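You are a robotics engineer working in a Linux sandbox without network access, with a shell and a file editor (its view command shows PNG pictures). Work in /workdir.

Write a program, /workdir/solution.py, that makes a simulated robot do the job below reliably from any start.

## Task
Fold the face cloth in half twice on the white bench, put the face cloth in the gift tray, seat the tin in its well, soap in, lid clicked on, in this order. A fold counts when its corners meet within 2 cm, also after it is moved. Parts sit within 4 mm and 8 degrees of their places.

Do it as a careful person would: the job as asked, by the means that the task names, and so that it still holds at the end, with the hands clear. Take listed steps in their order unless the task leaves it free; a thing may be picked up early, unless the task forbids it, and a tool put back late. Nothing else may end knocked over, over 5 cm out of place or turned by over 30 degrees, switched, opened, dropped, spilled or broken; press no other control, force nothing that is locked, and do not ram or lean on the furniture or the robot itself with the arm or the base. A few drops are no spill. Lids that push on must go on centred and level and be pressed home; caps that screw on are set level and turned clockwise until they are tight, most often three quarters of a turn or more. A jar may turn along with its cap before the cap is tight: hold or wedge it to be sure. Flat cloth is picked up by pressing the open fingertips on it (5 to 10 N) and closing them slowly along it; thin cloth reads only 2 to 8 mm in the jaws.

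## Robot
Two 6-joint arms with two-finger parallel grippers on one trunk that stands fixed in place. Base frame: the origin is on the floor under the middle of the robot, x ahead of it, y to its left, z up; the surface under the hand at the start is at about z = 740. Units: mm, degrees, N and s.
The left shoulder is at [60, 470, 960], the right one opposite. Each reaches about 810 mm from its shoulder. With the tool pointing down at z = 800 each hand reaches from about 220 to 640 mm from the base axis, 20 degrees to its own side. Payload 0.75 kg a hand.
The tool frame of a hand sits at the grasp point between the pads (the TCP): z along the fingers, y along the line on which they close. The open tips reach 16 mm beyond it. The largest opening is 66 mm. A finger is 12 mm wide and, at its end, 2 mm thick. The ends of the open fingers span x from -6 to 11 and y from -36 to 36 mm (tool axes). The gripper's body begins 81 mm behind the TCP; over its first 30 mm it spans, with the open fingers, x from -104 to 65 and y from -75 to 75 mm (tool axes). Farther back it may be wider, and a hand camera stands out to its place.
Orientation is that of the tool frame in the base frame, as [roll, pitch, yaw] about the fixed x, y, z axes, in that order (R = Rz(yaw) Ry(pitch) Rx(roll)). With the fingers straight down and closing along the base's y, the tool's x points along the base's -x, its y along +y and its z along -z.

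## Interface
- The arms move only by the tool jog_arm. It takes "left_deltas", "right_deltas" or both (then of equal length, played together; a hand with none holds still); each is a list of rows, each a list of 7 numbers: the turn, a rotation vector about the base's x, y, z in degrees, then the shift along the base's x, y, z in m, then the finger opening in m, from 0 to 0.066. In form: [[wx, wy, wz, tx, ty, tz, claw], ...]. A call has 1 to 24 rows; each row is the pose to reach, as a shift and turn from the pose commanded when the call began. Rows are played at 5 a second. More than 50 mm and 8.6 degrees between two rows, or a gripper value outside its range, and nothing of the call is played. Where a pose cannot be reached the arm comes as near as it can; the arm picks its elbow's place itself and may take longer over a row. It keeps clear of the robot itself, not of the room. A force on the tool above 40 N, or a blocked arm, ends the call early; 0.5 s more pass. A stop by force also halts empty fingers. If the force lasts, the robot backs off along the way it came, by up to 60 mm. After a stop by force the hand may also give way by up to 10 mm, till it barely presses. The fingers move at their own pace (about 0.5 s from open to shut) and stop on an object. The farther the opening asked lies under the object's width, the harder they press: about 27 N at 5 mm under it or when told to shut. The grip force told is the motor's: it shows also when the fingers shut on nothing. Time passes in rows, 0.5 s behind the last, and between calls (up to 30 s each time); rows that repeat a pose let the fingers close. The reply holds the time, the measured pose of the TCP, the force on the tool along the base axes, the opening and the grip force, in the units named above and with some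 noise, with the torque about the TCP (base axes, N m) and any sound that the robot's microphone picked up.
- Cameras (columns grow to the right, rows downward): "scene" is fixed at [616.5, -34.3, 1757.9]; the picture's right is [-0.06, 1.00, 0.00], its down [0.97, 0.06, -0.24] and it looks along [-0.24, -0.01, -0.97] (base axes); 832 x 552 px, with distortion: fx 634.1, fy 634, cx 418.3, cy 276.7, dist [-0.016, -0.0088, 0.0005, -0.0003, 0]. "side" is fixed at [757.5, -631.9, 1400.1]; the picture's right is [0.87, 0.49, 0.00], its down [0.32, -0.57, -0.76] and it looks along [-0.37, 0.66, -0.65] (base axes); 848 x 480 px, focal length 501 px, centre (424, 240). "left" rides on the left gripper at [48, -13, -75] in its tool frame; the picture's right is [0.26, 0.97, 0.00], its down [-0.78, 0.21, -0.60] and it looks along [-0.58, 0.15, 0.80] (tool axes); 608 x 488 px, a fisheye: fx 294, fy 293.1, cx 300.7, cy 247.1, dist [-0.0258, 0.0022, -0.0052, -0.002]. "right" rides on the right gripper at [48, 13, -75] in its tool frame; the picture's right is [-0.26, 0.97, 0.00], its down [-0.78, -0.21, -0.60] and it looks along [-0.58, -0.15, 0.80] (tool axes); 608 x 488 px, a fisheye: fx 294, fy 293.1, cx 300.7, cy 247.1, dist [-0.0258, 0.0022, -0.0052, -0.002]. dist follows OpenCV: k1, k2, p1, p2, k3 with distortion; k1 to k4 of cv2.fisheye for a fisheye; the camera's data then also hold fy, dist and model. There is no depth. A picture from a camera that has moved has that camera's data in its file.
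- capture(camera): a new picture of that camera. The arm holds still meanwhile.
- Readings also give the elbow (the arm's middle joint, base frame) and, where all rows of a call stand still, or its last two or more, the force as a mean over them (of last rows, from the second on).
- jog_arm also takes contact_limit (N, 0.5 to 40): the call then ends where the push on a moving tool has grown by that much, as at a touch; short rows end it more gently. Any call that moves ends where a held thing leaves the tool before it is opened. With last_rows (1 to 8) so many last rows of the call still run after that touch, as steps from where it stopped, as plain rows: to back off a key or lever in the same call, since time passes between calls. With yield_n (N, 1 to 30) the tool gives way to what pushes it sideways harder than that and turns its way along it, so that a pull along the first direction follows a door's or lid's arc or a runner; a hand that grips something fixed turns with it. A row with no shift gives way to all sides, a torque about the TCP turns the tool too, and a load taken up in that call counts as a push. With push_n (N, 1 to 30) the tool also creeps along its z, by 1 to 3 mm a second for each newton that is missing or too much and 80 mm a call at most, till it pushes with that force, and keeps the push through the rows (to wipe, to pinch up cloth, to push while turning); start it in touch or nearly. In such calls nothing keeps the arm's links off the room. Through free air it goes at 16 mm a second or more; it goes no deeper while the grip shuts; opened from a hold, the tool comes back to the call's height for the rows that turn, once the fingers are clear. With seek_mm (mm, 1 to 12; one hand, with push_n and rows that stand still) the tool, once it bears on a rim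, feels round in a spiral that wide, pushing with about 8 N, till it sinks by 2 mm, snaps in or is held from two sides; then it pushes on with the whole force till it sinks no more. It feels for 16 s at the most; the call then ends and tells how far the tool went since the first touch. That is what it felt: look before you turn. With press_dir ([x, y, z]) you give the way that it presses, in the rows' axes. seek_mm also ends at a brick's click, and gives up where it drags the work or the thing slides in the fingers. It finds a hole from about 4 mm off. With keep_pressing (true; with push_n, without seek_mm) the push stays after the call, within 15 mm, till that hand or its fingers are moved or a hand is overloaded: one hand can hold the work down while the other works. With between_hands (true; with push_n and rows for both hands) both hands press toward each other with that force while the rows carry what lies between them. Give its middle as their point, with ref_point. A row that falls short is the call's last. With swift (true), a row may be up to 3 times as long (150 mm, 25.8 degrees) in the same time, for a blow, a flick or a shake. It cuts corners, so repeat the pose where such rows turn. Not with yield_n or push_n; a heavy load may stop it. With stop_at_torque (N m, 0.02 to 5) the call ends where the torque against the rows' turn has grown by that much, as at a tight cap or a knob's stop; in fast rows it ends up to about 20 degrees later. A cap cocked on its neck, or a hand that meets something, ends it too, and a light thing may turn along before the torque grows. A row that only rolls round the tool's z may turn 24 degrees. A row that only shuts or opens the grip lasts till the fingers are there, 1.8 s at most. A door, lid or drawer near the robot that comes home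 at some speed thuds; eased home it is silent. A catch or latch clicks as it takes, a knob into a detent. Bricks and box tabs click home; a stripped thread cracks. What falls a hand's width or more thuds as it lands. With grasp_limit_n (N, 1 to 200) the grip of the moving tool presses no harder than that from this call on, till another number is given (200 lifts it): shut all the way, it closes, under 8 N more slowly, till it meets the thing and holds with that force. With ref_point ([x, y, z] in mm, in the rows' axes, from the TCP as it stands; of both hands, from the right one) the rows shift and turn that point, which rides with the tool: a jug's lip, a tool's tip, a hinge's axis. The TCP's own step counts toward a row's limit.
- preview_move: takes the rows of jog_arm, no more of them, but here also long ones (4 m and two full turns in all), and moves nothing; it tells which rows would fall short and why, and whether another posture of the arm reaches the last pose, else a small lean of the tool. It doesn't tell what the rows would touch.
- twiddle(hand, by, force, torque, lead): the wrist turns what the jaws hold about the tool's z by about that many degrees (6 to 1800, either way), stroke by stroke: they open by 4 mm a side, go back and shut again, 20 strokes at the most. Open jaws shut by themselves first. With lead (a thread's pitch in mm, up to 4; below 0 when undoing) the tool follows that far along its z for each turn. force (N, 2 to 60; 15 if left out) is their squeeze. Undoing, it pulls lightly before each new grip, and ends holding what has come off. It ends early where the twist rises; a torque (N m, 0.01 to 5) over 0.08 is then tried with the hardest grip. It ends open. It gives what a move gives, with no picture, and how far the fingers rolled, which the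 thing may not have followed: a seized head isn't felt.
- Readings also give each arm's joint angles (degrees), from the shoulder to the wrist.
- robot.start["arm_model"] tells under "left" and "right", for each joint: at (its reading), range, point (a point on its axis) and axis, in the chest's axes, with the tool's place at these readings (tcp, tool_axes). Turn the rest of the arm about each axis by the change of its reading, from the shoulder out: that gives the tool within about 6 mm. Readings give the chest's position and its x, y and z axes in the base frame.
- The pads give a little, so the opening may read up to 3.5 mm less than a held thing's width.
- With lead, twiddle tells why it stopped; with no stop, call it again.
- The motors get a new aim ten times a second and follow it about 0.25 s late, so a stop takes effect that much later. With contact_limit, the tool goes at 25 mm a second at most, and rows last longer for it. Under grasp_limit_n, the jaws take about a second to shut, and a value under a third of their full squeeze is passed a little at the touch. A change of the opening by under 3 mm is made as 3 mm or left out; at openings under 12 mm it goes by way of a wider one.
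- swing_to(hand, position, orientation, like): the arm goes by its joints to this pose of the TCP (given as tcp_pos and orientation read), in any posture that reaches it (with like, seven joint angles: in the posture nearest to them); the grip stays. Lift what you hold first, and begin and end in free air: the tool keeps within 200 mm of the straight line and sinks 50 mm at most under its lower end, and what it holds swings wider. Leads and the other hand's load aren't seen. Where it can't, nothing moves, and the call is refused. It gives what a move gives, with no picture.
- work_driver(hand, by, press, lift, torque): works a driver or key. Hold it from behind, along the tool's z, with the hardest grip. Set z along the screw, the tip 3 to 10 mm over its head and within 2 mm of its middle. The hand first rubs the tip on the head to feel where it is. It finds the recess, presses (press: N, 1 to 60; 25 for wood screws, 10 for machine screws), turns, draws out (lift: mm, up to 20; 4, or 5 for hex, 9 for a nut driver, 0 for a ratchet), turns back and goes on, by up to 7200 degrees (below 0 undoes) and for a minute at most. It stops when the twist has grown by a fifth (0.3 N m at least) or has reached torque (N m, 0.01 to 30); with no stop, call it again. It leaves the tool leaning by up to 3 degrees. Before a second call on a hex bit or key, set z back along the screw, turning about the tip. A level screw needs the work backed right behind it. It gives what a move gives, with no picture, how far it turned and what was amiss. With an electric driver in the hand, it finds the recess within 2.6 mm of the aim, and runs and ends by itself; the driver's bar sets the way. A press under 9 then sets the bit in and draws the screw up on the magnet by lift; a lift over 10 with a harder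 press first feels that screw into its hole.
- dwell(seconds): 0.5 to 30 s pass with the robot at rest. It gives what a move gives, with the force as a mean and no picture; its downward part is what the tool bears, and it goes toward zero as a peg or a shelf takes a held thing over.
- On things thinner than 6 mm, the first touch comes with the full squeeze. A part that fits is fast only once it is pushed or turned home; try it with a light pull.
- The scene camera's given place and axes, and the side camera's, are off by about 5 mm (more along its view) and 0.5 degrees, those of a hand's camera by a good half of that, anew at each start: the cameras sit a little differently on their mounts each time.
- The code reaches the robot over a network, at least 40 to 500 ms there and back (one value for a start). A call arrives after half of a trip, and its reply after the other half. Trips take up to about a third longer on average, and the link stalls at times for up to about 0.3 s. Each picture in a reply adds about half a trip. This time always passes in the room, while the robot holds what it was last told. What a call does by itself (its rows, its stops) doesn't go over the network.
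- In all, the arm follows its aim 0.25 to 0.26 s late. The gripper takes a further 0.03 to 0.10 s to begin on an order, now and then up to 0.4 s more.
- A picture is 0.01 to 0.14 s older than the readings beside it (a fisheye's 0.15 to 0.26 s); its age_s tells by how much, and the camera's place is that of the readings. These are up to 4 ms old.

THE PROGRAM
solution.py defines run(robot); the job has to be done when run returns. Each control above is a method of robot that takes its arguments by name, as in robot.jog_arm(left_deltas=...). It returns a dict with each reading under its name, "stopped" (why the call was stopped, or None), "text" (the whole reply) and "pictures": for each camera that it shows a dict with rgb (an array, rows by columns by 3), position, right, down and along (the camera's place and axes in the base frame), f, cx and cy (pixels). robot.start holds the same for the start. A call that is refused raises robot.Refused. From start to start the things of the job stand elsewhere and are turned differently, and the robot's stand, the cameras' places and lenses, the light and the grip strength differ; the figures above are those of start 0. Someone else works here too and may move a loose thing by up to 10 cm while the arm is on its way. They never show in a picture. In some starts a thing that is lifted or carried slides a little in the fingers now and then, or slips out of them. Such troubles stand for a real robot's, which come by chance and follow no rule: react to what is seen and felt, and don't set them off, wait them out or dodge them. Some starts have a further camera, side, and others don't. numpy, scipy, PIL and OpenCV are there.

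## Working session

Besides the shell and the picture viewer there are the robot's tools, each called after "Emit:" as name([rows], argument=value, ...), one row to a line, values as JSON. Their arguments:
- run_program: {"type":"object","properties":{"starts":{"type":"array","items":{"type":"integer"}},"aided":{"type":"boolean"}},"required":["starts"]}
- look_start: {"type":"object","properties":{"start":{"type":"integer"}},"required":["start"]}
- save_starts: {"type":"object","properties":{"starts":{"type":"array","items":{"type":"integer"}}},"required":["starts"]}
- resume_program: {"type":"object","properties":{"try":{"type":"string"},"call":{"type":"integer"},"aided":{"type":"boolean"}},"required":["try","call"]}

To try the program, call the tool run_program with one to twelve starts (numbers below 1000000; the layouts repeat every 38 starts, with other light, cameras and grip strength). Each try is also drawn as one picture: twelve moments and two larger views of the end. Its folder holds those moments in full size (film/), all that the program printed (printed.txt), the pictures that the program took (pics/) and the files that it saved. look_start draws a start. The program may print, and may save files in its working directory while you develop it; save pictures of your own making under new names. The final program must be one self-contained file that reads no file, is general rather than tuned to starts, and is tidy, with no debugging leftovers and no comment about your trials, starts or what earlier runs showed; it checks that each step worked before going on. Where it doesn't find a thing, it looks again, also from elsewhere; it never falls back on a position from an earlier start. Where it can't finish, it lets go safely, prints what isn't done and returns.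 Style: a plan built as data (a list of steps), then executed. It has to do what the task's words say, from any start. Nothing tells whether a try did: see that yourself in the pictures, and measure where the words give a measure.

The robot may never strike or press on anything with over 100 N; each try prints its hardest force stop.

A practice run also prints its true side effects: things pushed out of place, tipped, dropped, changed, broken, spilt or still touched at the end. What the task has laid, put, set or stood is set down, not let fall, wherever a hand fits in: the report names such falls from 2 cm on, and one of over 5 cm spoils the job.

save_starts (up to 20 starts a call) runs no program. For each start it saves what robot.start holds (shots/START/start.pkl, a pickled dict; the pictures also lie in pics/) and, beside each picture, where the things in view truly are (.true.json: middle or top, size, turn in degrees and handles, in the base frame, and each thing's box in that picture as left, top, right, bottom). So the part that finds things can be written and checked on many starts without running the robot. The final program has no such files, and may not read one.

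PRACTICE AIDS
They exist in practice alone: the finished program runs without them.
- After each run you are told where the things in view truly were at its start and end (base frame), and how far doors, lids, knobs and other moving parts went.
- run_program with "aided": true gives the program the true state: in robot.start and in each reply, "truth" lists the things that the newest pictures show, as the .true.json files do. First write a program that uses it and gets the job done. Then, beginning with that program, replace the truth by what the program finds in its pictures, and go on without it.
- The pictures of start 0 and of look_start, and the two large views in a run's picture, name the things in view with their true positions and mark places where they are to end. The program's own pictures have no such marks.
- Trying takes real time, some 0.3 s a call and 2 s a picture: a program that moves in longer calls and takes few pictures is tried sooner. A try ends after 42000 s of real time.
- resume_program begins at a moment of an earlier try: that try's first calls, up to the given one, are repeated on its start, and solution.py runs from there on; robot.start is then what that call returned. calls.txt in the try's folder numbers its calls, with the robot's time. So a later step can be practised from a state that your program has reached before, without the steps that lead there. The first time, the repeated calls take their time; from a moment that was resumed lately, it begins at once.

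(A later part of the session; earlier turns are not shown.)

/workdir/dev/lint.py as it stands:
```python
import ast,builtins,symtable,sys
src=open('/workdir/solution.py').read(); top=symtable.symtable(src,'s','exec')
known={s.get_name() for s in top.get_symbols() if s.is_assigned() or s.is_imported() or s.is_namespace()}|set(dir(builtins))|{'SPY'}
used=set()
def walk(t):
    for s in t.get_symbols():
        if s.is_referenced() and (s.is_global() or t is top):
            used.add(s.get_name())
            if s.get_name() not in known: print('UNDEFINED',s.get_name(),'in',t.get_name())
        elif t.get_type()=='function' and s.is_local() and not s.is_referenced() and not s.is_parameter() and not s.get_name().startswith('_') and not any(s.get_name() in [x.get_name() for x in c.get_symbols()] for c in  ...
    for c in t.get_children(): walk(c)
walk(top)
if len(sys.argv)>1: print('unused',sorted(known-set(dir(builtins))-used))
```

```bash
cd /workdir; cat src/g_fold.py src/y_plan.py dev/x14.py dev/hooks.py dev/build.sh
```

```text
# ---------------------------------------------------------------- folding

P = dict(op1=40, out1=7, roll1=3, back1=35, low1=14, rel1=26, sweep1=5, side1=10, wide1=10, op2=50, out2=8, roll2=6, gx2=71, back2=39, shift2=-4, low2=22, rel2=30, sweep2=5,
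         phi=0, push3=4, w0=62, gap=16, steep=58, out3=10, in3=24, slow=1, far3=1.0, tip3=55)
CLOTH, LAYER = 302.0, 4.5
ARC = ((136, 94), (96, 87), (60, 68), (32, 41), (12, 16), (0, 0))   # how far short of its goal and above it a hem travels
LAYING = ((140, 215, 1), (130, 168, 1), (98, 130, 0.9), (62, 92, 0.7), (30, 56, 0.45), (10, 26, 0.2), (0, 2, 0))


def edge_point(outline, point, outward):
    """Where the outline ends in that direction, on the line through the point."""
    band = outline[np.abs((outline - point) @ np.cross(UP, outward)) < 6]
    return level(point + outward * np.max((band - point) @ outward), BENCH) if len(band) else level(point, BENCH)


def reaching(arm, point, azimuth, least=0, roll=0.0):
    """The most upright pose within reach that has the fingertips on the point."""
    def pose(lean):
        return tool_pose(point, azimuth, lean, roll, FINGERTIPS)
    return pose(arm.least_lean(lambda lean: [pose(lean)], least))


def tilted_into_reach(arm, pose):
    """The pose tilted about its fingertips toward the shoulder, as far as the arm's length demands."""
    tips = place(pose, FINGERTIPS)
    axis = heading(arm.toward(tips) - 90)

    def tilted(angle):
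        return nudged(pose, np.r_[0, 0, 0, axis * angle], tips)
    return tilted(arm.least_lean(lambda angle: [tilted(angle)]))


def folding_site(scene, outline):
    """The frame of the cloth's far left corner for folding: close to the left shoulder and clear of the other things."""
    near_edge, right_edge = bench_edges(scene, outline)
    things = clutter(scene)
    things = things[(things[:, 0] > near_edge + 20) & (things[:, 1] > outline[:, 1].mean())]
    for y in np.arange(max(50, right_edge + 322), right_edge + 305, -4):
        site = frame((max(near_edge + 148, 425), y, BENCH), turn(UP * P["phi"]))
        if np.sum(np.all(place(inverse(site), things)[:, :2] < (45, 45), 1)) < 4:
            break
    return site


def pinch(job, outline, grips, opening, layers, push=6):
    """Lowers the open fingers onto the cloth, presses and closes them along it."""
    rig = job.rig
    rig.go({hand: [moved(pose, UP * (LAYER * layers + 16))]
            for hand, pose in grips.items()}, within=2, opening=opening, hold=1)
    if not all(still_lies(rig.look(hand), outline, pose[:3, 3]) for hand, pose in grips.items()):
        raise Trouble("the cloth has moved")
    for hand, pose in grips.items():
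        arm, press = rig.arms[hand], dict(push_n=push, press_dir=[0, 0, -1])
        rig.follow({hand: [moved(arm.pose, UP * (pose[2, 3] + layers - arm.pose[2, 3]))]}, step=6)
        for _ in range(4):
            height = arm.pose[2, 3]
            rig.grip([hand], opening, 3, **press)
            if height - arm.pose[2, 3] < 2 and arm.force[2] > push - 1:
                break
        rig.jog({hand: [[0.0] * 6 + [share * opening / 1000] for share in (1, 0.8, 0.6, 0.4, 0)]}, grasp_limit_n=200, **press)


def lies_as(outline, length, breadth):
    """Whether the outline is about that of a rectangle of this size."""
    sides = sorted(cv2.minAreaRect(outline[:, :2].astype(np.float32))[1], reverse=True)
    note("size", sides, area_of(outline) / (length * breadth))
    return np.all(np.abs(np.subtract(sides, (length, breadth)) - 5) < 28) and area_of(outline) > 0.8 * length * breadth


def cloth_is_halved(job):
    return lies_as(job.survey_cloth(6.0), CLOTH, CLOTH / 2)


def cloth_is_quartered(job):
    return lies_as(job.survey_cloth(10.0), CLOTH / 2, CLOTH / 2)


def cloth_is_in_tray(job):
    outline = job.survey_cloth(15.0)
    update_tray(job, job.scene)
    inside = np.abs(place(inverse(job.tray), outline)[:, :2] - (COMPARTMENT_X, 0)) < (DIVIDER_X - COMPARTMENT_X + 3, TRAY_HALF[1] - 3)
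    return inside.all() and lies_as(outline, CLOTH / 2, CLOTH / 2)


def fold_away(job):
    """The first fold: both hands take the near corners, draw the cloth within reach and lay them on the far ones."""
    rig = job.rig
    outline = job.survey_cloth()
    corners = corners_of(outline)
    site = folding_site(job.scene, outline)
    across = unit(corners[0] - corners[1])
    azimuth = azimuth_of(across) - 90
    ahead, grips = heading(azimuth), {}
    for hand, corner in zip(HANDS, corners):
        point = edge_point(outline, corner - SIDE[hand] * across * 20, -ahead) + ahead * (P["op1"] / 2 - P["out1"])
        grips[hand] = reaching(rig.arms[hand], point, azimuth - 90 * SIDE[hand], 10, SIDE[hand] * P["roll1"])
    rig.follow({hand: [moved(grips[hand], UP * 110)] for hand in HANDS}, opening=P["op1"])
    pinch(job, outline, grips, P["op1"], 1)
    span = (rig.left.tips - rig.right.tips) @ across + P["wide1"]
    offset = ((rig.left.tips + rig.right.tips) / 2 - corners[:2].mean(0)) @ across + P["side1"]
    rig.follow({hand: [moved(grips[hand], UP * 45)] for hand in HANDS}, step=15)
    probe(job, "lift1")

    def hem(middle, azimuth):
        return {hand: reaching(rig.arms[hand], middle + SIDE[hand] * heading(azimuth + 90) * span / 2,
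                               azimuth - 90 * SIDE[hand], 10) for hand in HANDS}

    def both(stations):
        return {hand: [station[hand] for station in stations] for hand in HANDS}

    drawn = place(site, (-204, -CLOTH / 2, 125))
    rig.follow(both([hem(level(drawn + [35, 0, 0], BENCH + 30), P["phi"] / 2), hem(drawn, P["phi"])]), step=20, hold=1)
    far = corners_of(cloth_outline(rig.look("scene")), P["phi"])[2:]
    azimuth = azimuth_of(far[1] - far[0]) - 90
    ahead = heading(azimuth)
    goal = level(far.mean(0), BENCH + P["low1"]) - ahead * P["back1"] + heading(azimuth + 90) * offset
    probe(job, "drag", (far, site))
    arc = [hem(goal - ahead * back + UP * height, azimuth) for back, height in ARC]
    extra = {hand: np.interp(rig.arms[hand].width, [2.65, 2.95], [15, 0]) for hand in HANDS}
    rig.go({hand: [moved(station[hand], ahead * extra[hand]) for station in arc] for hand in HANDS}, within=3, step=20, hold=1)
    slid = dict.fromkeys(HANDS, 0.0)
    for _ in range(4):
        ends = {hand: cloth_end(rig.look(hand), corner, ahead, -SIDE[hand] * np.arange(4, 30, 2)) or 0.0
                for hand, corner in zip(HANDS, far[::-1])}
        note("ends", ends, extra)
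        if max(ends[hand] - slid[hand] for hand in HANDS) < 4:
            break
        slid = {hand: max(ends[hand], slid[hand]) for hand in HANDS}
        rig.go({hand: [moved(station[hand], ahead * (slid[hand] + extra[hand])) for station in arc[-2:]] for hand in HANDS},
               within=3, step=15, hold=1)
    probe(job, "down1", slid)
    rig.grip(HANDS, P["rel1"])
    rig.follow({hand: [moved(arc[-1][hand], ahead * (slid[hand] + extra[hand] + P["sweep1"]) + UP * 25), arc[-4][hand]]
                for hand in HANDS}, step=20)


def fold_across(job):
    """The second fold: the right hand takes the middle of the right edge and lays it on the left one."""
    rig, arm = job.rig, job.rig.right
    outline = job.survey_cloth(6.0)
    corners = corners_of(outline)
    probe(job, "fold1", corners)
    across = unit(corners[3] - corners[2])
    azimuth = azimuth_of(across) - 90
    ahead = heading(azimuth)
    point = edge_point(outline, corners[2] - ahead * P["gx2"], -across) + across * (P["op2"] / 2 - P["out2"])
    grip = reaching(arm, point, azimuth, 0, P["roll2"])
    rig.follow({"right": [moved(grip, UP * 90)], "left": [job.aim("left", corners[3] - across * 10, 220, -15, 25)]}, opening=P["op2"])
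    pinch(job, outline, {"right": grip}, P["op2"], 2, 7)
    offset = ahead * ((arm.tips - corners[2]) @ ahead + P["shift2"]) - across * P["back2"] + UP * P["low2"]
    rig.follow({"right": [moved(grip, UP * 35 + across * 20)]}, step=15)
    probe(job, "lift2")
    corner, stations = level(corners[3], BENCH), ((205, 55), (175, 78)) + ARC[:-2]
    rig.follow({"right": [reaching(arm, corner + offset - across * back + UP * height, azimuth) for back, height in stations]},
               step=20, hold=1)
    stations = ARC[-2:]
    for _ in range(3):
        view = rig.look("left")
        left = cloth_end(view, corner + UP * 3, across, np.arange(8, 30, 2)) or 0.0
        far = cloth_end(view, corner + UP * 6 + across * left, ahead, -np.arange(6, 22, 2)) or 0.0
        corner = corner + across * left + ahead * far
        gap = corner + offset - arm.tips
        probe(job, "aim2", (corner, gap))
        if gap @ across < 4.5 and gap[2] > -15:
            break
        rig.follow({"right": [reaching(arm, corner + offset - across * back + UP * height, azimuth) for back, height in stations]},
                   step=15, hold=1)
        stations = ((0, 0),)
    probe(job, "down2")
    rig.grip(["right"], P["rel2"])
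    rig.follow({"right": [reaching(arm, corner + offset + across * P["sweep2"] + UP * 25, azimuth),
                          reaching(arm, corner + offset + UP * 90 - across * 40, azimuth)]}, step=20)


def scoop_openings():
    return np.arange(P["w0"], P["gap"] / np.cos(np.radians(P["steep"])) - 3.5, -3.0)


def scooping(lean):
    """Poses in which the upper fingertip stays on the cloth while the lower one slides under its edge.

    They are given in the open corner's frame: x runs across that edge into the cloth, y out over the other open edge.
    """
    openings = scoop_openings()
    rolls = -np.degrees(np.arcsin(P["gap"] / (openings + 2)))
    rest = ((openings[0] + 2) * np.cos(np.radians(rolls[0])) - P["out3"], -P["in3"], P["gap"])
    return np.array([tool_pose(rest, 90, lean, roll, (FINGERTIPS[0], -opening / 2, FINGERTIPS[2]))
                     for opening, roll in zip(openings, rolls)])


def slide_along_bench(rig, poses, openings):
    """Sets the lower fingertip down in the first pose, and keeps it pressed on through the others."""
    arm = rig.left
    for _ in range(4):
        height = arm.pose[2, 3]
        rig.press("left", P["push3"], [arm.opening] * 3)
        if height - arm.pose[2, 3] < 1.5:
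            break
    probe(None, "touch3", None)
    sunk = UP * (arm.pose[2, 3] - poses[0][2, 3])
    poses, openings = [moved(pose, sunk) for pose in poses for _ in range(P["slow"])], np.repeat(openings, P["slow"])
    rig.trace("left", poses, openings)


def open_corner(job, azimuth):
    outline = job.survey_cloth(10.0)
    corners = corners_of(outline, azimuth)
    azimuth = azimuth_of(corners[2] + corners[3] - corners[0] - corners[1])
    return outline, frame(level(outer_corner(outline, azimuth + 45), BENCH), turn(UP * (azimuth - 90)))


def clamp_corner(job, outline, corner, scoop):
    """The left hand takes all four layers by their faces at the open corner."""
    rig, arm = job.rig, job.rig.left
    poses, openings = corner @ scoop, scoop_openings()
    rig.follow({"left": [tilted_into_reach(arm, moved(poses[0], UP * 110)), moved(poses[0], UP * 50)]}, step=40, opening=openings[0], grasp_limit_n=200)
    rig.settle("left", moved(poses[0], UP * 24), within=2, tries=2)
    probe(job, "hover3", corner)
    rig.follow({"left": poses[:1]}, step=5, hold=1)
    slide_along_bench(rig, poses, openings)
    probe(job, "under3", corner)
    rig.grip(["left"], 0, 3)
    probe(job, "pinch3", corner)


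def laying(arm, corner, hold):
    """The poses that let the hanging cloth down and draw it out, until its open corner has come to this frame."""
    inward, axis = corner[:3, :3] @ heading(-45), corner[:3, :3] @ heading(45)
    grip = corner @ hold
    return [tilted_into_reach(arm, nudged(grip, np.r_[inward * back * P["far3"] + UP * height, axis * share * P["tip3"]], place(grip, FINGERTIPS)))
            for back, height, share in LAYING]


def lay_down(job, corner, path, scoop):
    rig, arm = job.rig, job.rig.left
    rig.follow({"left": path}, step=15, hold=2)
    probe(job, "down3", corner)
    slide_along_bench(rig, corner @ scoop[::-1], scoop_openings()[::-1])
    probe(job, "open3", corner)
    rig.follow({"left": [moved(arm.pose, UP * 30), tilted_into_reach(arm, moved(arm.pose, UP * 100))]}, step=15)
    probe(job, "carried", corner)


def corner_in_tray(job):
    return job.tray @ frame((COMPARTMENT_X - 68, 76, TRAY_FLOOR))


def carry_cloth(job, to_tray=True):
    """Lifts the folded cloth by its open corner and lays it into the tray's compartment."""
    rig, arm = job.rig, job.rig.left
    outline, corner = open_corner(job, 0)
    probe(job, "fold2", corner)
    update_tray(job, job.scene)
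    P["lean"] = arm.least_lean(lambda lean: [moved(each @ pose, UP * 30) for each in (corner, corner_in_tray(job)) for pose in scooping(lean)[[0, -1]]])
    scoop = scooping(P["lean"])
    clamp_corner(job, outline, corner, scoop)
    hold = scoop[-1]
    rig.follow({"left": laying(arm, corner, hold)[-2:-4:-1]}, step=15, hold=1)
    probe(job, "lift3", corner)
    rig.follow({"left": laying(arm, corner, hold)[-4::-1]}, step=18, hold=3)
    probe(job, "hang3", corner)
    if not to_tray:
        return lay_down(job, corner, laying(arm, corner, hold)[1:], scoop)
    for _ in range(4):
        corner = corner_in_tray(job)
        path = laying(arm, corner, hold)
        rig.follow({"left": [arm.raised_to(path[0][2, 3]), path[0]]}, step=22, hold=2)
        if update_tray(job, rig.look("scene")) < 8:
            return lay_down(job, corner, path[1:], scoop)


# ---------------------------------------------------------------- the plan

Step = namedtuple("Step", "name action check tries")

PLAN = [
    Step("get to know the left arm", calibrate_left, None, 4),
    Step("get to know the right arm", calibrate_right, None, 4),
    Step("fold the cloth once", fold_away, cloth_is_halved, 1),
    Step("fold the cloth a second time", fold_across, cloth_is_quartered, 1),
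    Step("lay the cloth in the tray", carry_cloth, cloth_is_in_tray, 1),
    Step("seat the tin in its well", seat_tin, tin_is_seated, 5),
    Step("put the soap in the tin", add_soap, soap_is_in, 5),
    Step("set the lid on the tin", set_lid, lid_is_set, 5),
    Step("click the lid on", click_lid, lid_has_clicked, 4),
]


def carry_out(job, step):
    """Tries a step until its check is passed, and tells whether it was."""
    for _ in range(step.tries):
        try:
            step.action(job)
            if step.check is None or step.check(job):
                return True
            print("%s: the result is not right" % step.name)
        except Trouble as trouble:
            print("%s: %s" % (step.name, trouble))
            job.let_go_safely()
    return False


def run(robot):
    job, to_do = Job(robot), list(PLAN)
    while to_do and carry_out(job, to_do[0]):
        to_do.pop(0)
    job.let_go_safely()
    print("Not done: %s." % "; ".join(step.name for step in to_do) if to_do else "All done.")
LOOKS.update(touch3=['left'],under3=['left'],pinch3=['left'],lift3=['left'],hang3=['left','side'],down3=['left'],open3=['left'],carried=['left'])
STARTS=[0,2,3,4,5,9,12,13,16,21,26,31]
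VARIANTS=[dict(gap=16,steep=58),dict(gap=13,steep=58),dict(gap=19,steep=58),dict(gap=16,steep=67)]
def experiment(job):
    i=STARTS.index(layout())
    if 'side' not in job.rig.fixed: LOOKS['hang3']=['left']
    prepare(job); fold_away(job); fold_across(job)
    for cycle in range(3):
        P.update(VARIANTS[(i+cycle)%4]); P.update([dict(tip3=55,far3=1.0),dict(tip3=10,far3=.85)][(i//4+cycle)%2])
        carry_cloth(job,cycle==2)
        c=tcorners()
        if np.linalg.norm(c[:,None,:2]-c[:,:2],axis=2).max()>45: break
    job.survey_cloth()


# ---- dev hooks
import pickle, builtins, sys, traceback, time as _time
np.set_printoptions(precision=1, suppress=True, linewidth=200)
_OUT = open('out.txt', 'w')
def note(*a): builtins.print(*a, file=_OUT, flush=True)
class Spy:
    def __init__(s, robot):
        s.robot, s.start, s.Refused, s.log, s.truth, s.time = robot, robot.start, robot.Refused, [], {}, 0
        s.take(robot.start)
    def take(s, r):
        tr = r.get('truth')
        if isinstance(tr, dict): tr = tr['things']
        for t in tr or []:
            if 'centre' in t or t['name'] == 'white bench': s.truth[t['name']] = t
        s.time = r.get('time', s.time)
    def __getattr__(s, name):
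        def call(**k):
            r = getattr(s.robot, name)(**k); s.take(r)
            s.log.append((name, k, r))
            if name == 'capture': note(len(s.log), 'capture', k['camera'])
            else:
                hs = [h for h in HANDS if h + '_deltas' in k]
                note(len(s.log), name, 't', r.get('time'), {a: b for a, b in k.items() if 'deltas' not in a} or '',
                     *['%s n%d %s F%s w%s' % (h[0], len(k[h + '_deltas']), np.array(r[h + '_tcp_pos']), np.array(r[h + '_force']), r[h + '_grip_width']) for h in hs], r['stopped'] or '')
            return r
        return call
LAYOUTS={(528, -172): 0, (504, -229): 1, (535, -55): 2, (547, -192): 3, (502, -126): 4, (569, -114): 5, (519, -187): 6, (561, -174): 7, (515, -216): 8, (456, -69): 9, (541, -204): 10, (516, -167): 11, (496, -126): 12, (450, -85): 13, (570, -78): 14, (480, -226): 15, (510, -221): 16, (486, -248): 17, (524, -122): 18, (516, -221): 19, (559, -143): 20, (504, -21): 21, (517, -96): 22, (467, -146): 23, (525, -134): 24, (550, -177): 25, (521, -64): 26, (471, -132): 27, (498, -128): 28, (501, -223): 29, (464, -2): 30, (434, -138): 31, (486, -108): 32, (501, -93): 33, (495, -196): 34, (539, -171): 35, (533, -148): 36, (532, -252): 37}
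def layout():
    c=[t for t in (SPY.start['truth']['things'] if isinstance(SPY.start['truth'],dict) else SPY.start['truth']) if t['name']=='face cloth'][0]['centre']
    return LAYOUTS[min(LAYOUTS,key=lambda k:abs(k[0]-c[0])+abs(k[1]-c[1]))]
def run(robot):
    global SPY
    SPY = Spy(robot); job = Job(SPY); SPY.job = job; SPY.extra = {}
    try: experiment(job)
    except Exception: builtins.print(traceback.format_exc().split('\n')[-2][-200:]); note(traceback.format_exc())
    finally:
        for e in SPY.log:
            for p in e[2].get('pictures', {}).values(): p.pop('rgb', None)
        cal = {h: (a.offsets, a.shift, a.mount) for h, a in job.rig.arms.items()}
        st = {**SPY.start, "pictures": {c: {k: v for k, v in p.items() if k != "rgb"} for c, p in SPY.start["pictures"].items()}}
        pickle.dump(dict(start=st, log=SPY.log, cal=cal, fixed=job.rig.fixed, tray=job.tray, extra=SPY.extra), open('log.pkl', 'wb'))
def prepare(job):
    calibrate_left(job); t=SPY.truth['gift tray']; SPY.W=job.tray@inverse(frame(level(t['centre'],740),turn(UP*t['yaw']))); SPY.W=frame(job.tray[:3,3]-level(t['centre'],740))
    calibrate_right(job); tcorners(); note('cal',job.rig.right.offsets,job.rig.right.shift,SPY.W[:3,3])
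ORDER=[]
def tcorners():
    c=np.array(SPY.truth['face cloth']['own_corners'],float)
    if not ORDER:
        a=np.degrees(np.arctan2(*(c-c.mean(0))[:,[1,0]].T)); ORDER.extend(int(np.argmin(np.abs(wrapped(a-t)))) for t in (135,-135,-45,45))
    return place(SPY.W,c[ORDER])
def I(a): return ' '.join('%d'%round(x) for x in np.ravel(a))
NAMES={'tin':'soap tin','soap':'round soap','lid':'soap tin lid'}
LOOKS={}
def probe(job,tag,data=None):
    job=SPY.job; rig=job.rig
    if tag in('spot','hover','gripped','held','well','opened','seated'):
        arm=rig.left; SPY.extra.setdefault('parts',[]).append((tag,len(SPY.log),arm.pose,arm.width,[tuple(d) if isinstance(d,Fit) else d for d in data],dict(SPY.truth)))
        if tag=='well' or NAMES[data[0]] not in SPY.truth: return
        t=SPY.truth['gift tray']; T=SPY.W@frame(level(t['centre'],740),turn(UP*t['yaw']))
        name,f=data[:2]; t=SPY.truth[NAMES[name]]; h={'tin':28,'soap':24,'lid':13}[name]; c=place(SPY.W,t['centre'])
        note('##',tag,name,'true',c,'tilt',t['tilt'],'in tray',place(inverse(T),c+UP*h/2),'tips-top',arm.tips-c-UP*h/2,
             *(['fit-true',place(f.pose,(0,0,-h/2))-c,'tilt %.1f sup %.2f seen %.2f'%(tilt_of(f.pose),f.support,f.seen)] if f else ['nofit'])); return
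    for c in LOOKS.get(tag,[]): rig.look(c)
    c=tcorners(); tips={h:a.tips for h,a in rig.arms.items()}
    SPY.extra.setdefault('probe',[]).append((tag,len(SPY.log),c,tips,{h:a.width for h,a in rig.arms.items()},data,SPY.truth['face cloth']['top_z'],dict(P),{h:a.pose for h,a in rig.arms.items()}))
    note('##',tag,c.round().tolist())
    if tag in('fold2','carried','end'): print(tag[0]+'%d'%np.linalg.norm(c[:,None,:2]-c[:,:2],axis=2).max(),end=' ')
#!/bin/bash
# build.sh [experiment]  -> solution.py
cd /workdir
if [ -n "$1" ]; then cat src/[a-y]_*.py dev/hooks.py dev/$1.py > solution.py; else cat src/[a-z]_*.py > solution.py; fi
python3 -m py_compile solution.py && python3 dev/lint.py && wc -l solution.py
```

```bash
cd /workdir; cat src/d_cloth.py src/f_cal.py; cat dev/t67.py dev/t68.py dev/t69.py
```

```text
# ---------------------------------------------------------------- the cloth and the bench

def cloth_mask(view, points):
    """Which of the points the cloth covers in the view."""
    teal, green = (view.at(image, points) for image in (view.teal, view.green))
    sure = (teal > 0.2) & view.sees(points)
    if sure.sum() < 50:
        return np.zeros_like(sure)
    share = 0.5 if view.fisheye else 0.8
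    return ((teal > share * np.median(teal[sure])) | (green > 0.5 * np.median(green[sure]))) & view.sees(points)


def cloth_outline(view, height=3.0):
    """Points round the largest teal patch, anticlockwise and about 1 mm apart, or None."""
    chart = Chart(BENCH + height, 1.0)
    patch = cv2.morphologyEx(cloth_mask(view, chart.points).astype(np.uint8), cv2.MORPH_OPEN, np.ones((3, 3)))
    contour = max(cv2.findContours(patch, cv2.RETR_EXTERNAL, cv2.CHAIN_APPROX_NONE)[0], key=cv2.contourArea, default=None)
    return chart.world(contour[::-1, 0]) if contour is not None and cv2.contourArea(contour) > 3000 else None


def cloth_end(view, point, outward, lanes):
    """How far beyond the point the cloth ends, on lines that lie these distances to its left. None where that is hidden."""
    along = np.arange(-50.0, 60.0, 0.5)
    points = point + np.cross(UP, outward) * np.asarray(lanes, float)[:, None, None] + outward * along[:, None]
    cloth, bare = cloth_mask(view, points), view.sees(points) & (view.at(view.light, points) > 0.45)
    last = len(along) - 1 - np.argmax(cloth[:, ::-1], 1)
    ends = [along[k] for lane, k in enumerate(last) if k > 4 and cloth[lane, k - 4] and bare[lane, k + 8:k + 32].any()]
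    return float(np.median(ends)) if len(ends) >= 3 else None


def outline_edge(outline, stride=8):
    tangents = unit(np.roll(outline, -4, 0) - np.roll(outline, 4, 0) + 1e-9)
    return Edge(outline[::stride], tangents[::stride], "green", -1)


def still_lies(view, outline, near):
    """Whether the view shows the cloth's edge where the outline has it, round about a point."""
    edge = outline_edge(outline, 2)
    pairs = edge.points + np.cross(edge.tangents, UP) * np.array([-11, 11])[:, None, None]
    chosen = (np.linalg.norm(edge.points - near, axis=1) < 100) & view.sees(pairs).all(0)
    inside, outside = cloth_mask(view, pairs)
    note("still", chosen.sum(), np.sum(chosen & inside & ~outside))
    return np.sum(chosen & inside & ~outside) >= 0.7 * chosen.sum()


def area_of(outline):
    return cv2.contourArea(outline[:, :2].astype(np.float32))


def corners_of(outline, azimuth=None):
    """The near left, near right, far right and far left corner of an outline that is about square to the azimuth."""
    if azimuth is None:
        azimuth = (cv2.minAreaRect(outline[:, :2].astype(np.float32))[2] + 45) % 90 - 45
    corners = []
    for diagonal in (135, -135, -45, 45):
        index = np.argmax(outline @ heading(azimuth + diagonal))
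        sides = [cv2.fitLine(outline[(index + way * np.arange(8, 40)) % len(outline), :2].astype(np.float32),
                             cv2.DIST_HUBER, 0, 0.01, 0.01).ravel() for way in (-1, 1)]
        normals = np.array([[-side[1], side[0]] for side in sides], float)
        crossing = np.linalg.lstsq(normals, [normal @ side[2:] for normal, side in zip(normals, sides)], rcond=None)[0]
        sharp = np.linalg.norm(crossing - outline[index, :2]) < 10
        corners.append(level(crossing, outline[index, 2]) if sharp else outline[index])
    return np.array(corners)


def outer_corner(outline, outward):
    """The right-angled corner that just encloses all layers where the outline points that way."""
    axes = turn(UP * (outward - 45))
    tip = outline[np.argmax(outline @ heading(outward))]
    return axes @ (outline[np.linalg.norm(outline - tip, axis=1) < 30] @ axes).max(0)


def bench_edges(view, inside):
    """The x of the bench's near edge and the y of its right edge, given points that lie on the bench."""
    chart = Chart(BENCH, 2.0)
    light, seen = view.at(view.light, chart.points), view.sees(chart.points)
    found = []
    for axis in (0, 1):
        places = chart.points[0, :, 0] if axis == 0 else chart.points[:, 0, 1]
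        before, after = (np.roll(light, shift, 1 - axis) for shift in (1, -1))
        rise = np.clip(after - before - 0.02, 0, 0.15) * np.roll(seen, 5, 1 - axis) * (np.roll(light, -4, 1 - axis) > 0.6)
        length = rise.sum(axis) / 0.15 * chart.cell * (places < inside[:, axis].min() - 3) * (places > places[5])
        found.append(places[np.argmax(length)] if length.max() > 100 else inside[:, axis].min())
    return found


def clutter(view):
    """Points of the bench plane that are covered by something other than the cloth."""
    chart = Chart(BENCH, 3.0)
    light, yellow, teal = (view.at(image, chart.points) for image in (view.light, view.yellow, view.teal))
    near_cloth = cv2.dilate((teal > 0.1).astype(np.uint8), np.ones((7, 7))) > 0
    covered = ((light < 0.58) | (yellow > 0.08)) & ~near_cloth & view.sees(chart.points)
    return chart.points[cv2.morphologyEx(covered.astype(np.uint8), cv2.MORPH_OPEN, np.ones((2, 2))) > 0]


# ---------------------------------------------------------------- getting ready

class Job:
    """The robot and what is known about the work so far."""

    def __init__(self, robot):
        self.rig = Rig(robot)
        self.tray = self.scene = self.near_edge = None
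        self.way_down = {}    # for each hand that holds something: poses that lead to a place for putting it down
        self.let_go_at = {}   # for each part that was taken to the well: where its top was left

    def let_go_safely(self):
        """Sets down what the hands hold, opens them and takes them away."""
        rig, way_down, self.way_down = self.rig, self.way_down, {}
        with suppress(Trouble):
            for hand in way_down:
                rig.grip([hand], 0)
            if any(rig.arms[hand].width > 2 for hand in way_down):
                rig.follow({hand: [rig.arms[hand].raised_to(poses[0][2, 3])] + poses for hand, poses in way_down.items()}, step=16, hold=2)
        for hand, arm in rig.arms.items():
            with suppress(Trouble):
                rig.grip([hand], min(arm.width + 24, OPEN), 3)
                self.park([hand])

    def park(self, hands=HANDS):
        """Lifts the hands and takes them out to their own sides, clear of the work and of the cameras' view."""
        goals = {}
        for hand in hands:
            arm = self.rig.arms[hand]
            rest = tool_pose(level(arm.shoulder + [280, SIDE[hand] * 10, 0], BENCH + 230), 0)
            if self.rig.distance(hand, rest) > 25:
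                goals[hand] = [arm.raised_to(BENCH + 130), rest]
        if goals:
            self.rig.follow(goals, step=44, hold=1)

    def aim(self, hand, target, distance, swing=0.0, lean=10):
        """A pose within reach whose camera has the target in the free part of its picture."""
        arm = self.rig.arms[hand]
        for extra in range(0, 300, 20):
            for angle in range(lean, 51, 2):
                pose = tool_pose(target, arm.toward(target) + swing, angle,
                                 point=(30 - 0.22 * (distance + extra + 75), 0, distance + extra))
                if arm.reaches(pose, 8):
                    return pose
        raise Trouble("no view within reach")

    def survey_cloth(self, height=3.0):
        self.park()
        self.scene = self.rig.look("scene")
        outline = cloth_outline(self.scene, height)
        if outline is None:
            raise Trouble("the cloth was not found")
        return outline


def update_tray(job, scene):
    """Finds the tray anew where arm and cloth leave it in sight, and returns by how much it has moved."""
    covered = (scene.teal > 0.1) | ((scene.light < 0.4) & (scene.warm < 0.1))
    covered = cv2.dilate(cv2.morphologyEx(covered.astype(np.uint8), cv2.MORPH_OPEN, np.ones((4, 4))), np.ones((5, 5)))
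    view, before = scene.posed(scene.pose), job.tray
    view.clear = scene.clear * (1 - covered)
    fit = find_tray(view, [15, 15, 0.5, 0.1, 0.1, 5], azimuth_of(job.tray[:3, 0]))
    if fit:
        job.tray = upright(fit.pose)
    return np.linalg.norm(step_between(before, job.tray))


def sight(job, hand, target, locate):
    """Views a landmark from three sides. Returns the joints and its pose in the camera's frame for each.

    The fingers in these pictures show how the camera sits on the hand.
    """
    rig, arm = job.rig, job.rig.arms[hand]
    views = []
    for swing, lean, distance in ((0, 20, 200), (25, 30, 230), (-25, 14, 220)):
        rig.follow({hand: [job.aim(hand, target, distance, swing, lean)]}, step=44, opening=OPEN, hold=2)
        views.append((rig.look(hand, mask=False), arm.joints))
    job.park([hand])
    fingers = fit_shape([view.posed(arm.stated_mount) for view, _ in views], finger_edges, np.eye(4),
                        [2.5] * 3 + [0.2] * 3, (28, 20, 12, 8, 5, 3, 2), arm.stated_mount[:3, 3])
    if fingers.support < 0.6:
        raise Trouble("the %s fingers were not recognised" % hand)
    arm.mount = inverse(fingers.pose) @ arm.stated_mount
    sightings = []
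    for view, joints in views:
        view.pose = arm.true_pose(joints) @ arm.mount
        for body in finger_bodies(OPEN):
            view.hide(place(arm.true_pose(joints), body))
        fit = locate(view)
        if fit and fit.support > 0.55 and fit.seen > 0.4:
            sightings.append((joints, inverse(view.pose) @ fit.pose))
    if len(sightings) < 2:
        raise Trouble("the %s hand did not see its landmark" % hand)
    return sightings


def adjust(arm, sightings, landmark, freedom):
    """Learns the arm's errors from sightings of a landmark on the bench, and returns where that truly lies."""
    mount = arm.mount

    def located(x):
        return nudged(landmark, np.array([x[0], x[1], 0, 0, 0, x[2]]))

    def misfit(x):
        arm.offsets, arm.shift, arm.mount = x[3:9], x[9:12], nudged(mount, x[12:])
        gaps = [step_between(arm.true_pose(joints) @ arm.mount @ seen, located(x)) for joints, seen in sightings]
        return (np.array(gaps) / [0.7, 0.7, 0.7, 0.2, 0.2, 0.2]).ravel()

    spread = freedom + [0.5, 0.4, 0.4, 2, 2, 2] + [3] * 3 + [0.4] * 3 + [0.2] * 3
    x = np.zeros(len(spread))
    for scale in (100, 10, 2):
        x = solve(misfit, x, spread, scale, rounds=3)
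    if np.abs(misfit(x)).max() > 8:
        arm.offsets, arm.shift = np.zeros(6), np.zeros(3)
        raise Trouble("the %s hand's views do not agree" % arm.hand)
    return located(x)


def calibrate_left(job):
    """Learns how the left arm and the scene camera are off, with the tray as their common landmark."""
    rig = job.rig
    job.park()
    rough = find_tray(rig.look("scene"), [15, 15, 8, 0.5, 0.5, 5])
    if not rough:
        raise Trouble("the tray was not found")
    yaw = azimuth_of(rough.pose[:3, 0])
    guess = upright(rough.pose)
    sightings = sight(job, "left", guess[:3, 3], lambda view: find_tray(view, [20, 20, 15, 3, 3, 5], yaw))
    job.tray = adjust(rig.left, sightings, guess, [8, 8, 1])
    scene = rig.look("scene")
    fit = fit_tray([scene], job.tray, [5, 5, 8, 0.5, 0.5, 0.5], scene.pose[:3, 3])
    if fit.support < 0.55:
        raise Trouble("the tray has moved")
    rig.fixed["scene"] = job.tray @ inverse(fit.pose) @ scene.pose


def calibrate_right(job):
    """Learns how the right arm is off, with the cloth as the landmark."""
    outline = job.survey_cloth()
    job.near_edge = bench_edges(job.scene, outline)[0]
    landmark = frame(outline.mean(0))
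    edges = [outline_edge(outline - outline.mean(0))]
    sightings = sight(job, "right", landmark[:3, 3], lambda view: fit_shape(
        [view], lambda _eye: edges, landmark, [20, 20, 15, 3, 3, 5], (45, 30, 15, 8, 4, 3, 2)))
    adjust(job.rig.right, sightings, landmark, [1, 1, 0.2])
from ld import *
load(globals())
I=lambda a:' '.join('%3d'%round(x) for x in np.ravel(a))
tags=sys.argv[2].split(','); cycles=[int(c) for c in sys.argv[3]]
for run in sorted(glob.glob('runs/%s_*'%sys.argv[1]),key=lambda r:int(r.split('start')[1])):
    st=run.split('start')[1]
    if sys.argv[4:] and st not in sys.argv[4:]: continue
    R=Replay(run[5:]); pr=R.d['extra']['probe']; idx=[i for i,p in enumerate(pr) if p[0]=='fold2']+[len(pr)]
    for cyc,(i,j) in enumerate(zip(idx,idx[1:])):
        if cyc not in cycles: continue
        Q=pr[j-1][7]; print(st,'cyc',cyc,{k:Q[k] for k in('gap','steep','tip3','lean') if k in Q}); K=None; seen=set()
        for p in pr[i:j]:
            if p[5] is not None: K=p[5]
            if p[0] not in tags or p[0] in seen: continue
            seen.add(p[0]); c=place(inverse(K),p[2]); w=p[4]['left']; t=place(inverse(K)@p[8]['left'],[(3.5,w/2+2,16),(3.5,-w/2,16)])
            print('   %-8s'%p[0],' |'.join(I(c[k]) for k in(3,0,1,2)),'|| lo',I(t[0]),'up',I(t[1,[0,2]]),'w %4.1f'%w,'s %d'%np.linalg.norm(p[2][:,None,:2]-p[2][:,:2],axis=2).max())
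from ld import *
load(globals())
I=lambda a:' '.join('%3d'%round(x) for x in np.ravel(a))
keys=sys.argv[2].split(','); rows=[]
for run in sorted(glob.glob('runs/%s_*'%sys.argv[1]),key=lambda r:int(r.split('start')[1])):
    st=run.split('start')[1]
    R=Replay(run[5:]); pr=R.d['extra'].get('probe',[]); idx=[i for i,p in enumerate(pr) if p[0]=='fold2']+[len(pr)]
    for cyc,(i,j) in enumerate(zip(idx,idx[1:])):
        Q=pr[j-1][7]; K=None; g={}
        for p in pr[i:j]:
            if p[5] is not None: K=p[5]
            w=p[4]['left']; g.setdefault(p[0],(place(inverse(K),p[2]),place(inverse(K)@p[8]['left'],[(3.5,w/2+2,16),(3.5,-w/2,16)]),w))
        if 'carried' not in g: continue
        a,b=g['fold2'][0],g['carried'][0]; sp=lambda c:np.linalg.norm(c[:,None,:2]-c[:,:2],axis=2).max()
        d=(b-b[2])-(a-a[2]); o=[3,0,1]
        rows.append((I([Q[k] for k in keys]),'%3s.%d'%(st,cyc),I([g[t][1][0,2] for t in('touch3','down3','open3')]),I([g['pinch3'][2],g['down3'][2]]),I((a-a[2])[o,:2]),I(d[o,0]),I(d[o,1]),I(b[:,:2].mean(0)),I(b[[3,0,1,2],2]),I([sp(a),sp(b)])))
print(keys,'|st|lo z touch,down,open|w|before c3 c0 c1 (xy rel c2)|dx 3 0 1|dy 3 0 1|mean|z|spread')
for r in sorted(rows): print(*r,sep='|')
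from ld import *
load(globals()); ims=[]
tags=sys.argv[2].split(',')
for a in sys.argv[3:]:
    st,cyc=a.split('.'); R=Replay('%s_start%s'%(sys.argv[1],st)); pr=R.d['extra']['probe']; idx=[i for i,p in enumerate(pr) if p[0]=='fold2']+[len(pr)]; g={}
    for p in pr[idx[int(cyc)]:idx[int(cyc)+1]]: g.setdefault(p[0],p)
    for t in tags:
        t,*cam=t.split(':'); cam=cam[0] if cam else 'left'; p=g[t]
        n=[m for m in R.captures(cam) if m<=p[1]] if cam!='scene' else [m for m in R.captures(cam) if m>p[1]][:1]
        if not n: ims.append(np.zeros((100,100,3),np.uint8)); continue
        im=(255*(R.rgb(n[-1],cam)/255.)**.7).astype(np.uint8)
        if cam in('left','right'): im=im[0:460,70:530].copy()
        else:
            pic=R.reply(n[-1])['pictures'][cam]; v=View(pic,stated_pose(pic)); q=v.project(place(p[5],(70,-70,0 if t!='hang3' else 130))).astype(int); r=75
            im=cv2.resize(np.pad(im,((r,r),(r,r),(0,0)))[q[1]:q[1]+2*r,q[0]:q[0]+2*r],(460,460),interpolation=cv2.INTER_CUBIC)
        cv2.putText(im,a+' '+t,(5,25),0,.9,(255,0,0),2); ims.append(im)
grid(ims,len(tags),1500//len(tags))
```

```bash
cd /workdir; python3 dev/t68.py 029 gap,steep,tip3
```

```text
['gap', 'steep', 'tip3'] |st|lo z touch,down,open|w|before c3 c0 c1 (xy rel c2)|dx 3 0 1|dy 3 0 1|mean|z|spread
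 13  58  10| 76.1|  8  13   8| 10  10|-33   7  -9  13  -8  -4|  8   4  -3| 11   4  -1| 25  -1|  3  11  17  23| 34  30
 13  58  10| 85.0|  3  13   7| 12  12| -1   0  -4  -1 -12  -4| 10   5   6| -5  -2  -4|  7   1|  3  11   9  31| 13  15
 13  58  10| 89.2|  4  11   3| 13  13| -2   3 -11   5 -14  -5|-13  -8  -4| -7  -3  -2|  5   5|  9  22  30  34| 15  19
 13  58  10| 92.1|  8  14   7| 11   8|  1   0   2   2 -15  -9|  2   0   1| -3  -1   1| 14  -1| 15  22  24  34| 21  19
 13  58  55| 78.0|  1  11   6| 12  11|  7   3  -2   2  -7  -2| -5  -1   0|  9  15   0|  2  -1|  9  14  16  36| 15  19
 13  58  55| 80.2|  3  16   4| 12  10| -3   4  -5  12 -16  -3|-36 -18   1|-14  -8  -6|-16 -11|  3  10  16  29| 19  40
 13  58  55| 81.1|  5  22   7| 12  11| 22  -2   7   7   1  -2| 12   1   3|  7   4   2| 11   2|  3   7  12  26| 22  34
 13  58  55| 97.0|  2  20   5| 12  10|  7   3  -7  -1   0   5|  6  10   1| -2   7   0|  3   0|  3   5  18  30| 15  13
 13  58  55|107.2|  4  17   9| 13  11|-15  12 -10  13  -4  -2|  0   5  -2| -2   2  -4| 14  -7| 16  36  41  45| 19  21
 16  58  10| 80.1|  3  12   4| 13  12| 12   9  -1  16 -15  -2|-15  -4  -1| -5  -4  -1|  3   0| 17  25  32  40| 30  19
 16  58  10| 81.0|  3  16   3| 12  12|  6   7  -6   4  -1   0| 16  13   2| -9   3  -2|  9  -6|  3   3  16  28| 12  22
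 16  58  10| 88.2|  2  15   4| 14  13|  5   9  -8  10 -14  -4|-11  -7  -3| -9  -8  -7|  6  -1| 18  26  38  50| 23  20
 16  58  10|107.1|  2  17   4| 15  13|  5  15  -5  15  -3  -1|-19  -4  -1| -2  -2  -1|-11  -1|  3  10  17  27| 17  19
 16  58  55| 76.0|  2  20   7| 12  12|  0   8  -8   5  -6   1|-34  -6   0|-15   3  -8|-47 -28| 12  11  16  22|  9  34
 16  58  55| 79.2|  3  18   7| 13  11|  3   6  -1   7  -1   0|-24  -8  -9| -1   2  -4|-27  -4| 27  16  23  25|  7  21
 16  58  55| 89.1|  3  21   7| 14  10|  9  -4  -3   0  -5  -2|-13  -9  -8|  7   2  -6|-29   3| 20  31  36  45| 14  15
 16  58  55| 92.0|  6  24  11| 11   8|  8   5   1   2  -8  -2| -7   1  -6| -5   0  -9|  7  -5| 20  28  33  41| 17  21
 16  67  10| 79.1|  2  21   2| 13  12|  6   8   0  10  -1   2| -2   0   0| -3  -3  -2|  2   2|  9  18  23  39| 10   7
 16  67  10| 85.2|  3   9   3| 13  12| 11 -10  -1  -3  -6  -9|-13  -7  -8|-11  -8  -5| 10   1|  5  11  16  37| 17  21
 16  67  10| 89.0|  2  12   2| 13  12| -1   1  -8  -1  -8  -1| 10   5   3| -6   1  -1|  6   5|  3  15  23  38|  8  14
 16  67  10|102.1|  1  13   2| 11   9|-24  27 -11  28 -15  -4|-14  -6   0| -1  -1  -4| 10  -9|  3  13  28  34| 36  47
 16  67  55| 78.2|  1   9   1| 10   9|  4  13  -2  19  -9  -4|-12 -13 -10| -3   1  -4| 11 -15| 24  27  33  54| 24  28
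 16  67  55| 80.0|  3  24  10| 10   9|  5   3  -2   1 -11   0|  8   1  -3|  7  15  -3| -5   0| 21  25  32  46| 16  30
 16  67  55| 88.1|  2  23  11| 13  11| -2   1  -8   1 -11  -4|  6  -1  -3|  9   8  -1|-10  -5| 14  18  27  41| 11  23
 16  67  55| 97.2|  3  16  10| 14  12|  4  -4 -11   0  -4   2|  3   2  -3|  5   5   1|-22   6| 18  29  35  48| 16  16
 16  67  55|107.0|  2  23   3| 12  11|  4   9  -8   6  -3   2|  0   2   0|  6   9  -3| -9 -10| 11  14  27  36| 12  17
 19  58  10| 78.1|  1  19   8| 13  12|  1  12  -4  17  -7  -2|  3   3  -2|  1   2  -1|  5  -2| 16  23  25  48| 19  24
 19  58  10| 81.2|  3  13   4| 12  12| 34   2   9  10   4   0|-23  -5  -3| -3  -7  -6|  4   1|  3   5   8  22| 34  11
 19  58  10| 88.0|  2  19   5| 12  11| -5   5 -10   3 -10  -1|  3   2  -1| -4  -1  -2|  3   2|  3   8  13  23| 10  11
 19  58  10| 97.1|  3  22   3| 14  13| 13   1   3   6   1   5| -9 -14  -5| -5  -5  -3| -7   7|  6  10  23  36| 13  16
 19  58  55| 76.2|  2  18   9| 10   9|-28  11  -9  15 -10  -7| -6  -5   0|  0  -2  -4| -2 -18| 46  41  45  43| 30  36
 19  58  55| 79.0|  2  21   2| 11  10|  3  10  -5   8  -7   3|  2   4   6| -1   2  -1| -5 -10|  6  16  22  37| 12  10
 19  58  55| 85.1|  3  22   2| 14  12|  9  -5   1  -3  -6  -8|  2  -2   0| -5   0  -1|  0  -8|  4  14  12  37| 15  17
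 19  58  55| 92.2|  6  20   3| 11   9|  3  -3   2   1 -13 -10|-25  -4  -2|  6   7   2|  2   6| 16  21  32  37| 19  22
 19  58  55|102.0|  1  23   7| 10   9|  8   4   2   3 -11  -1|-35 -16  -3| 20  23  -5|-38  -2|  3  13  21  41| 20  36
```

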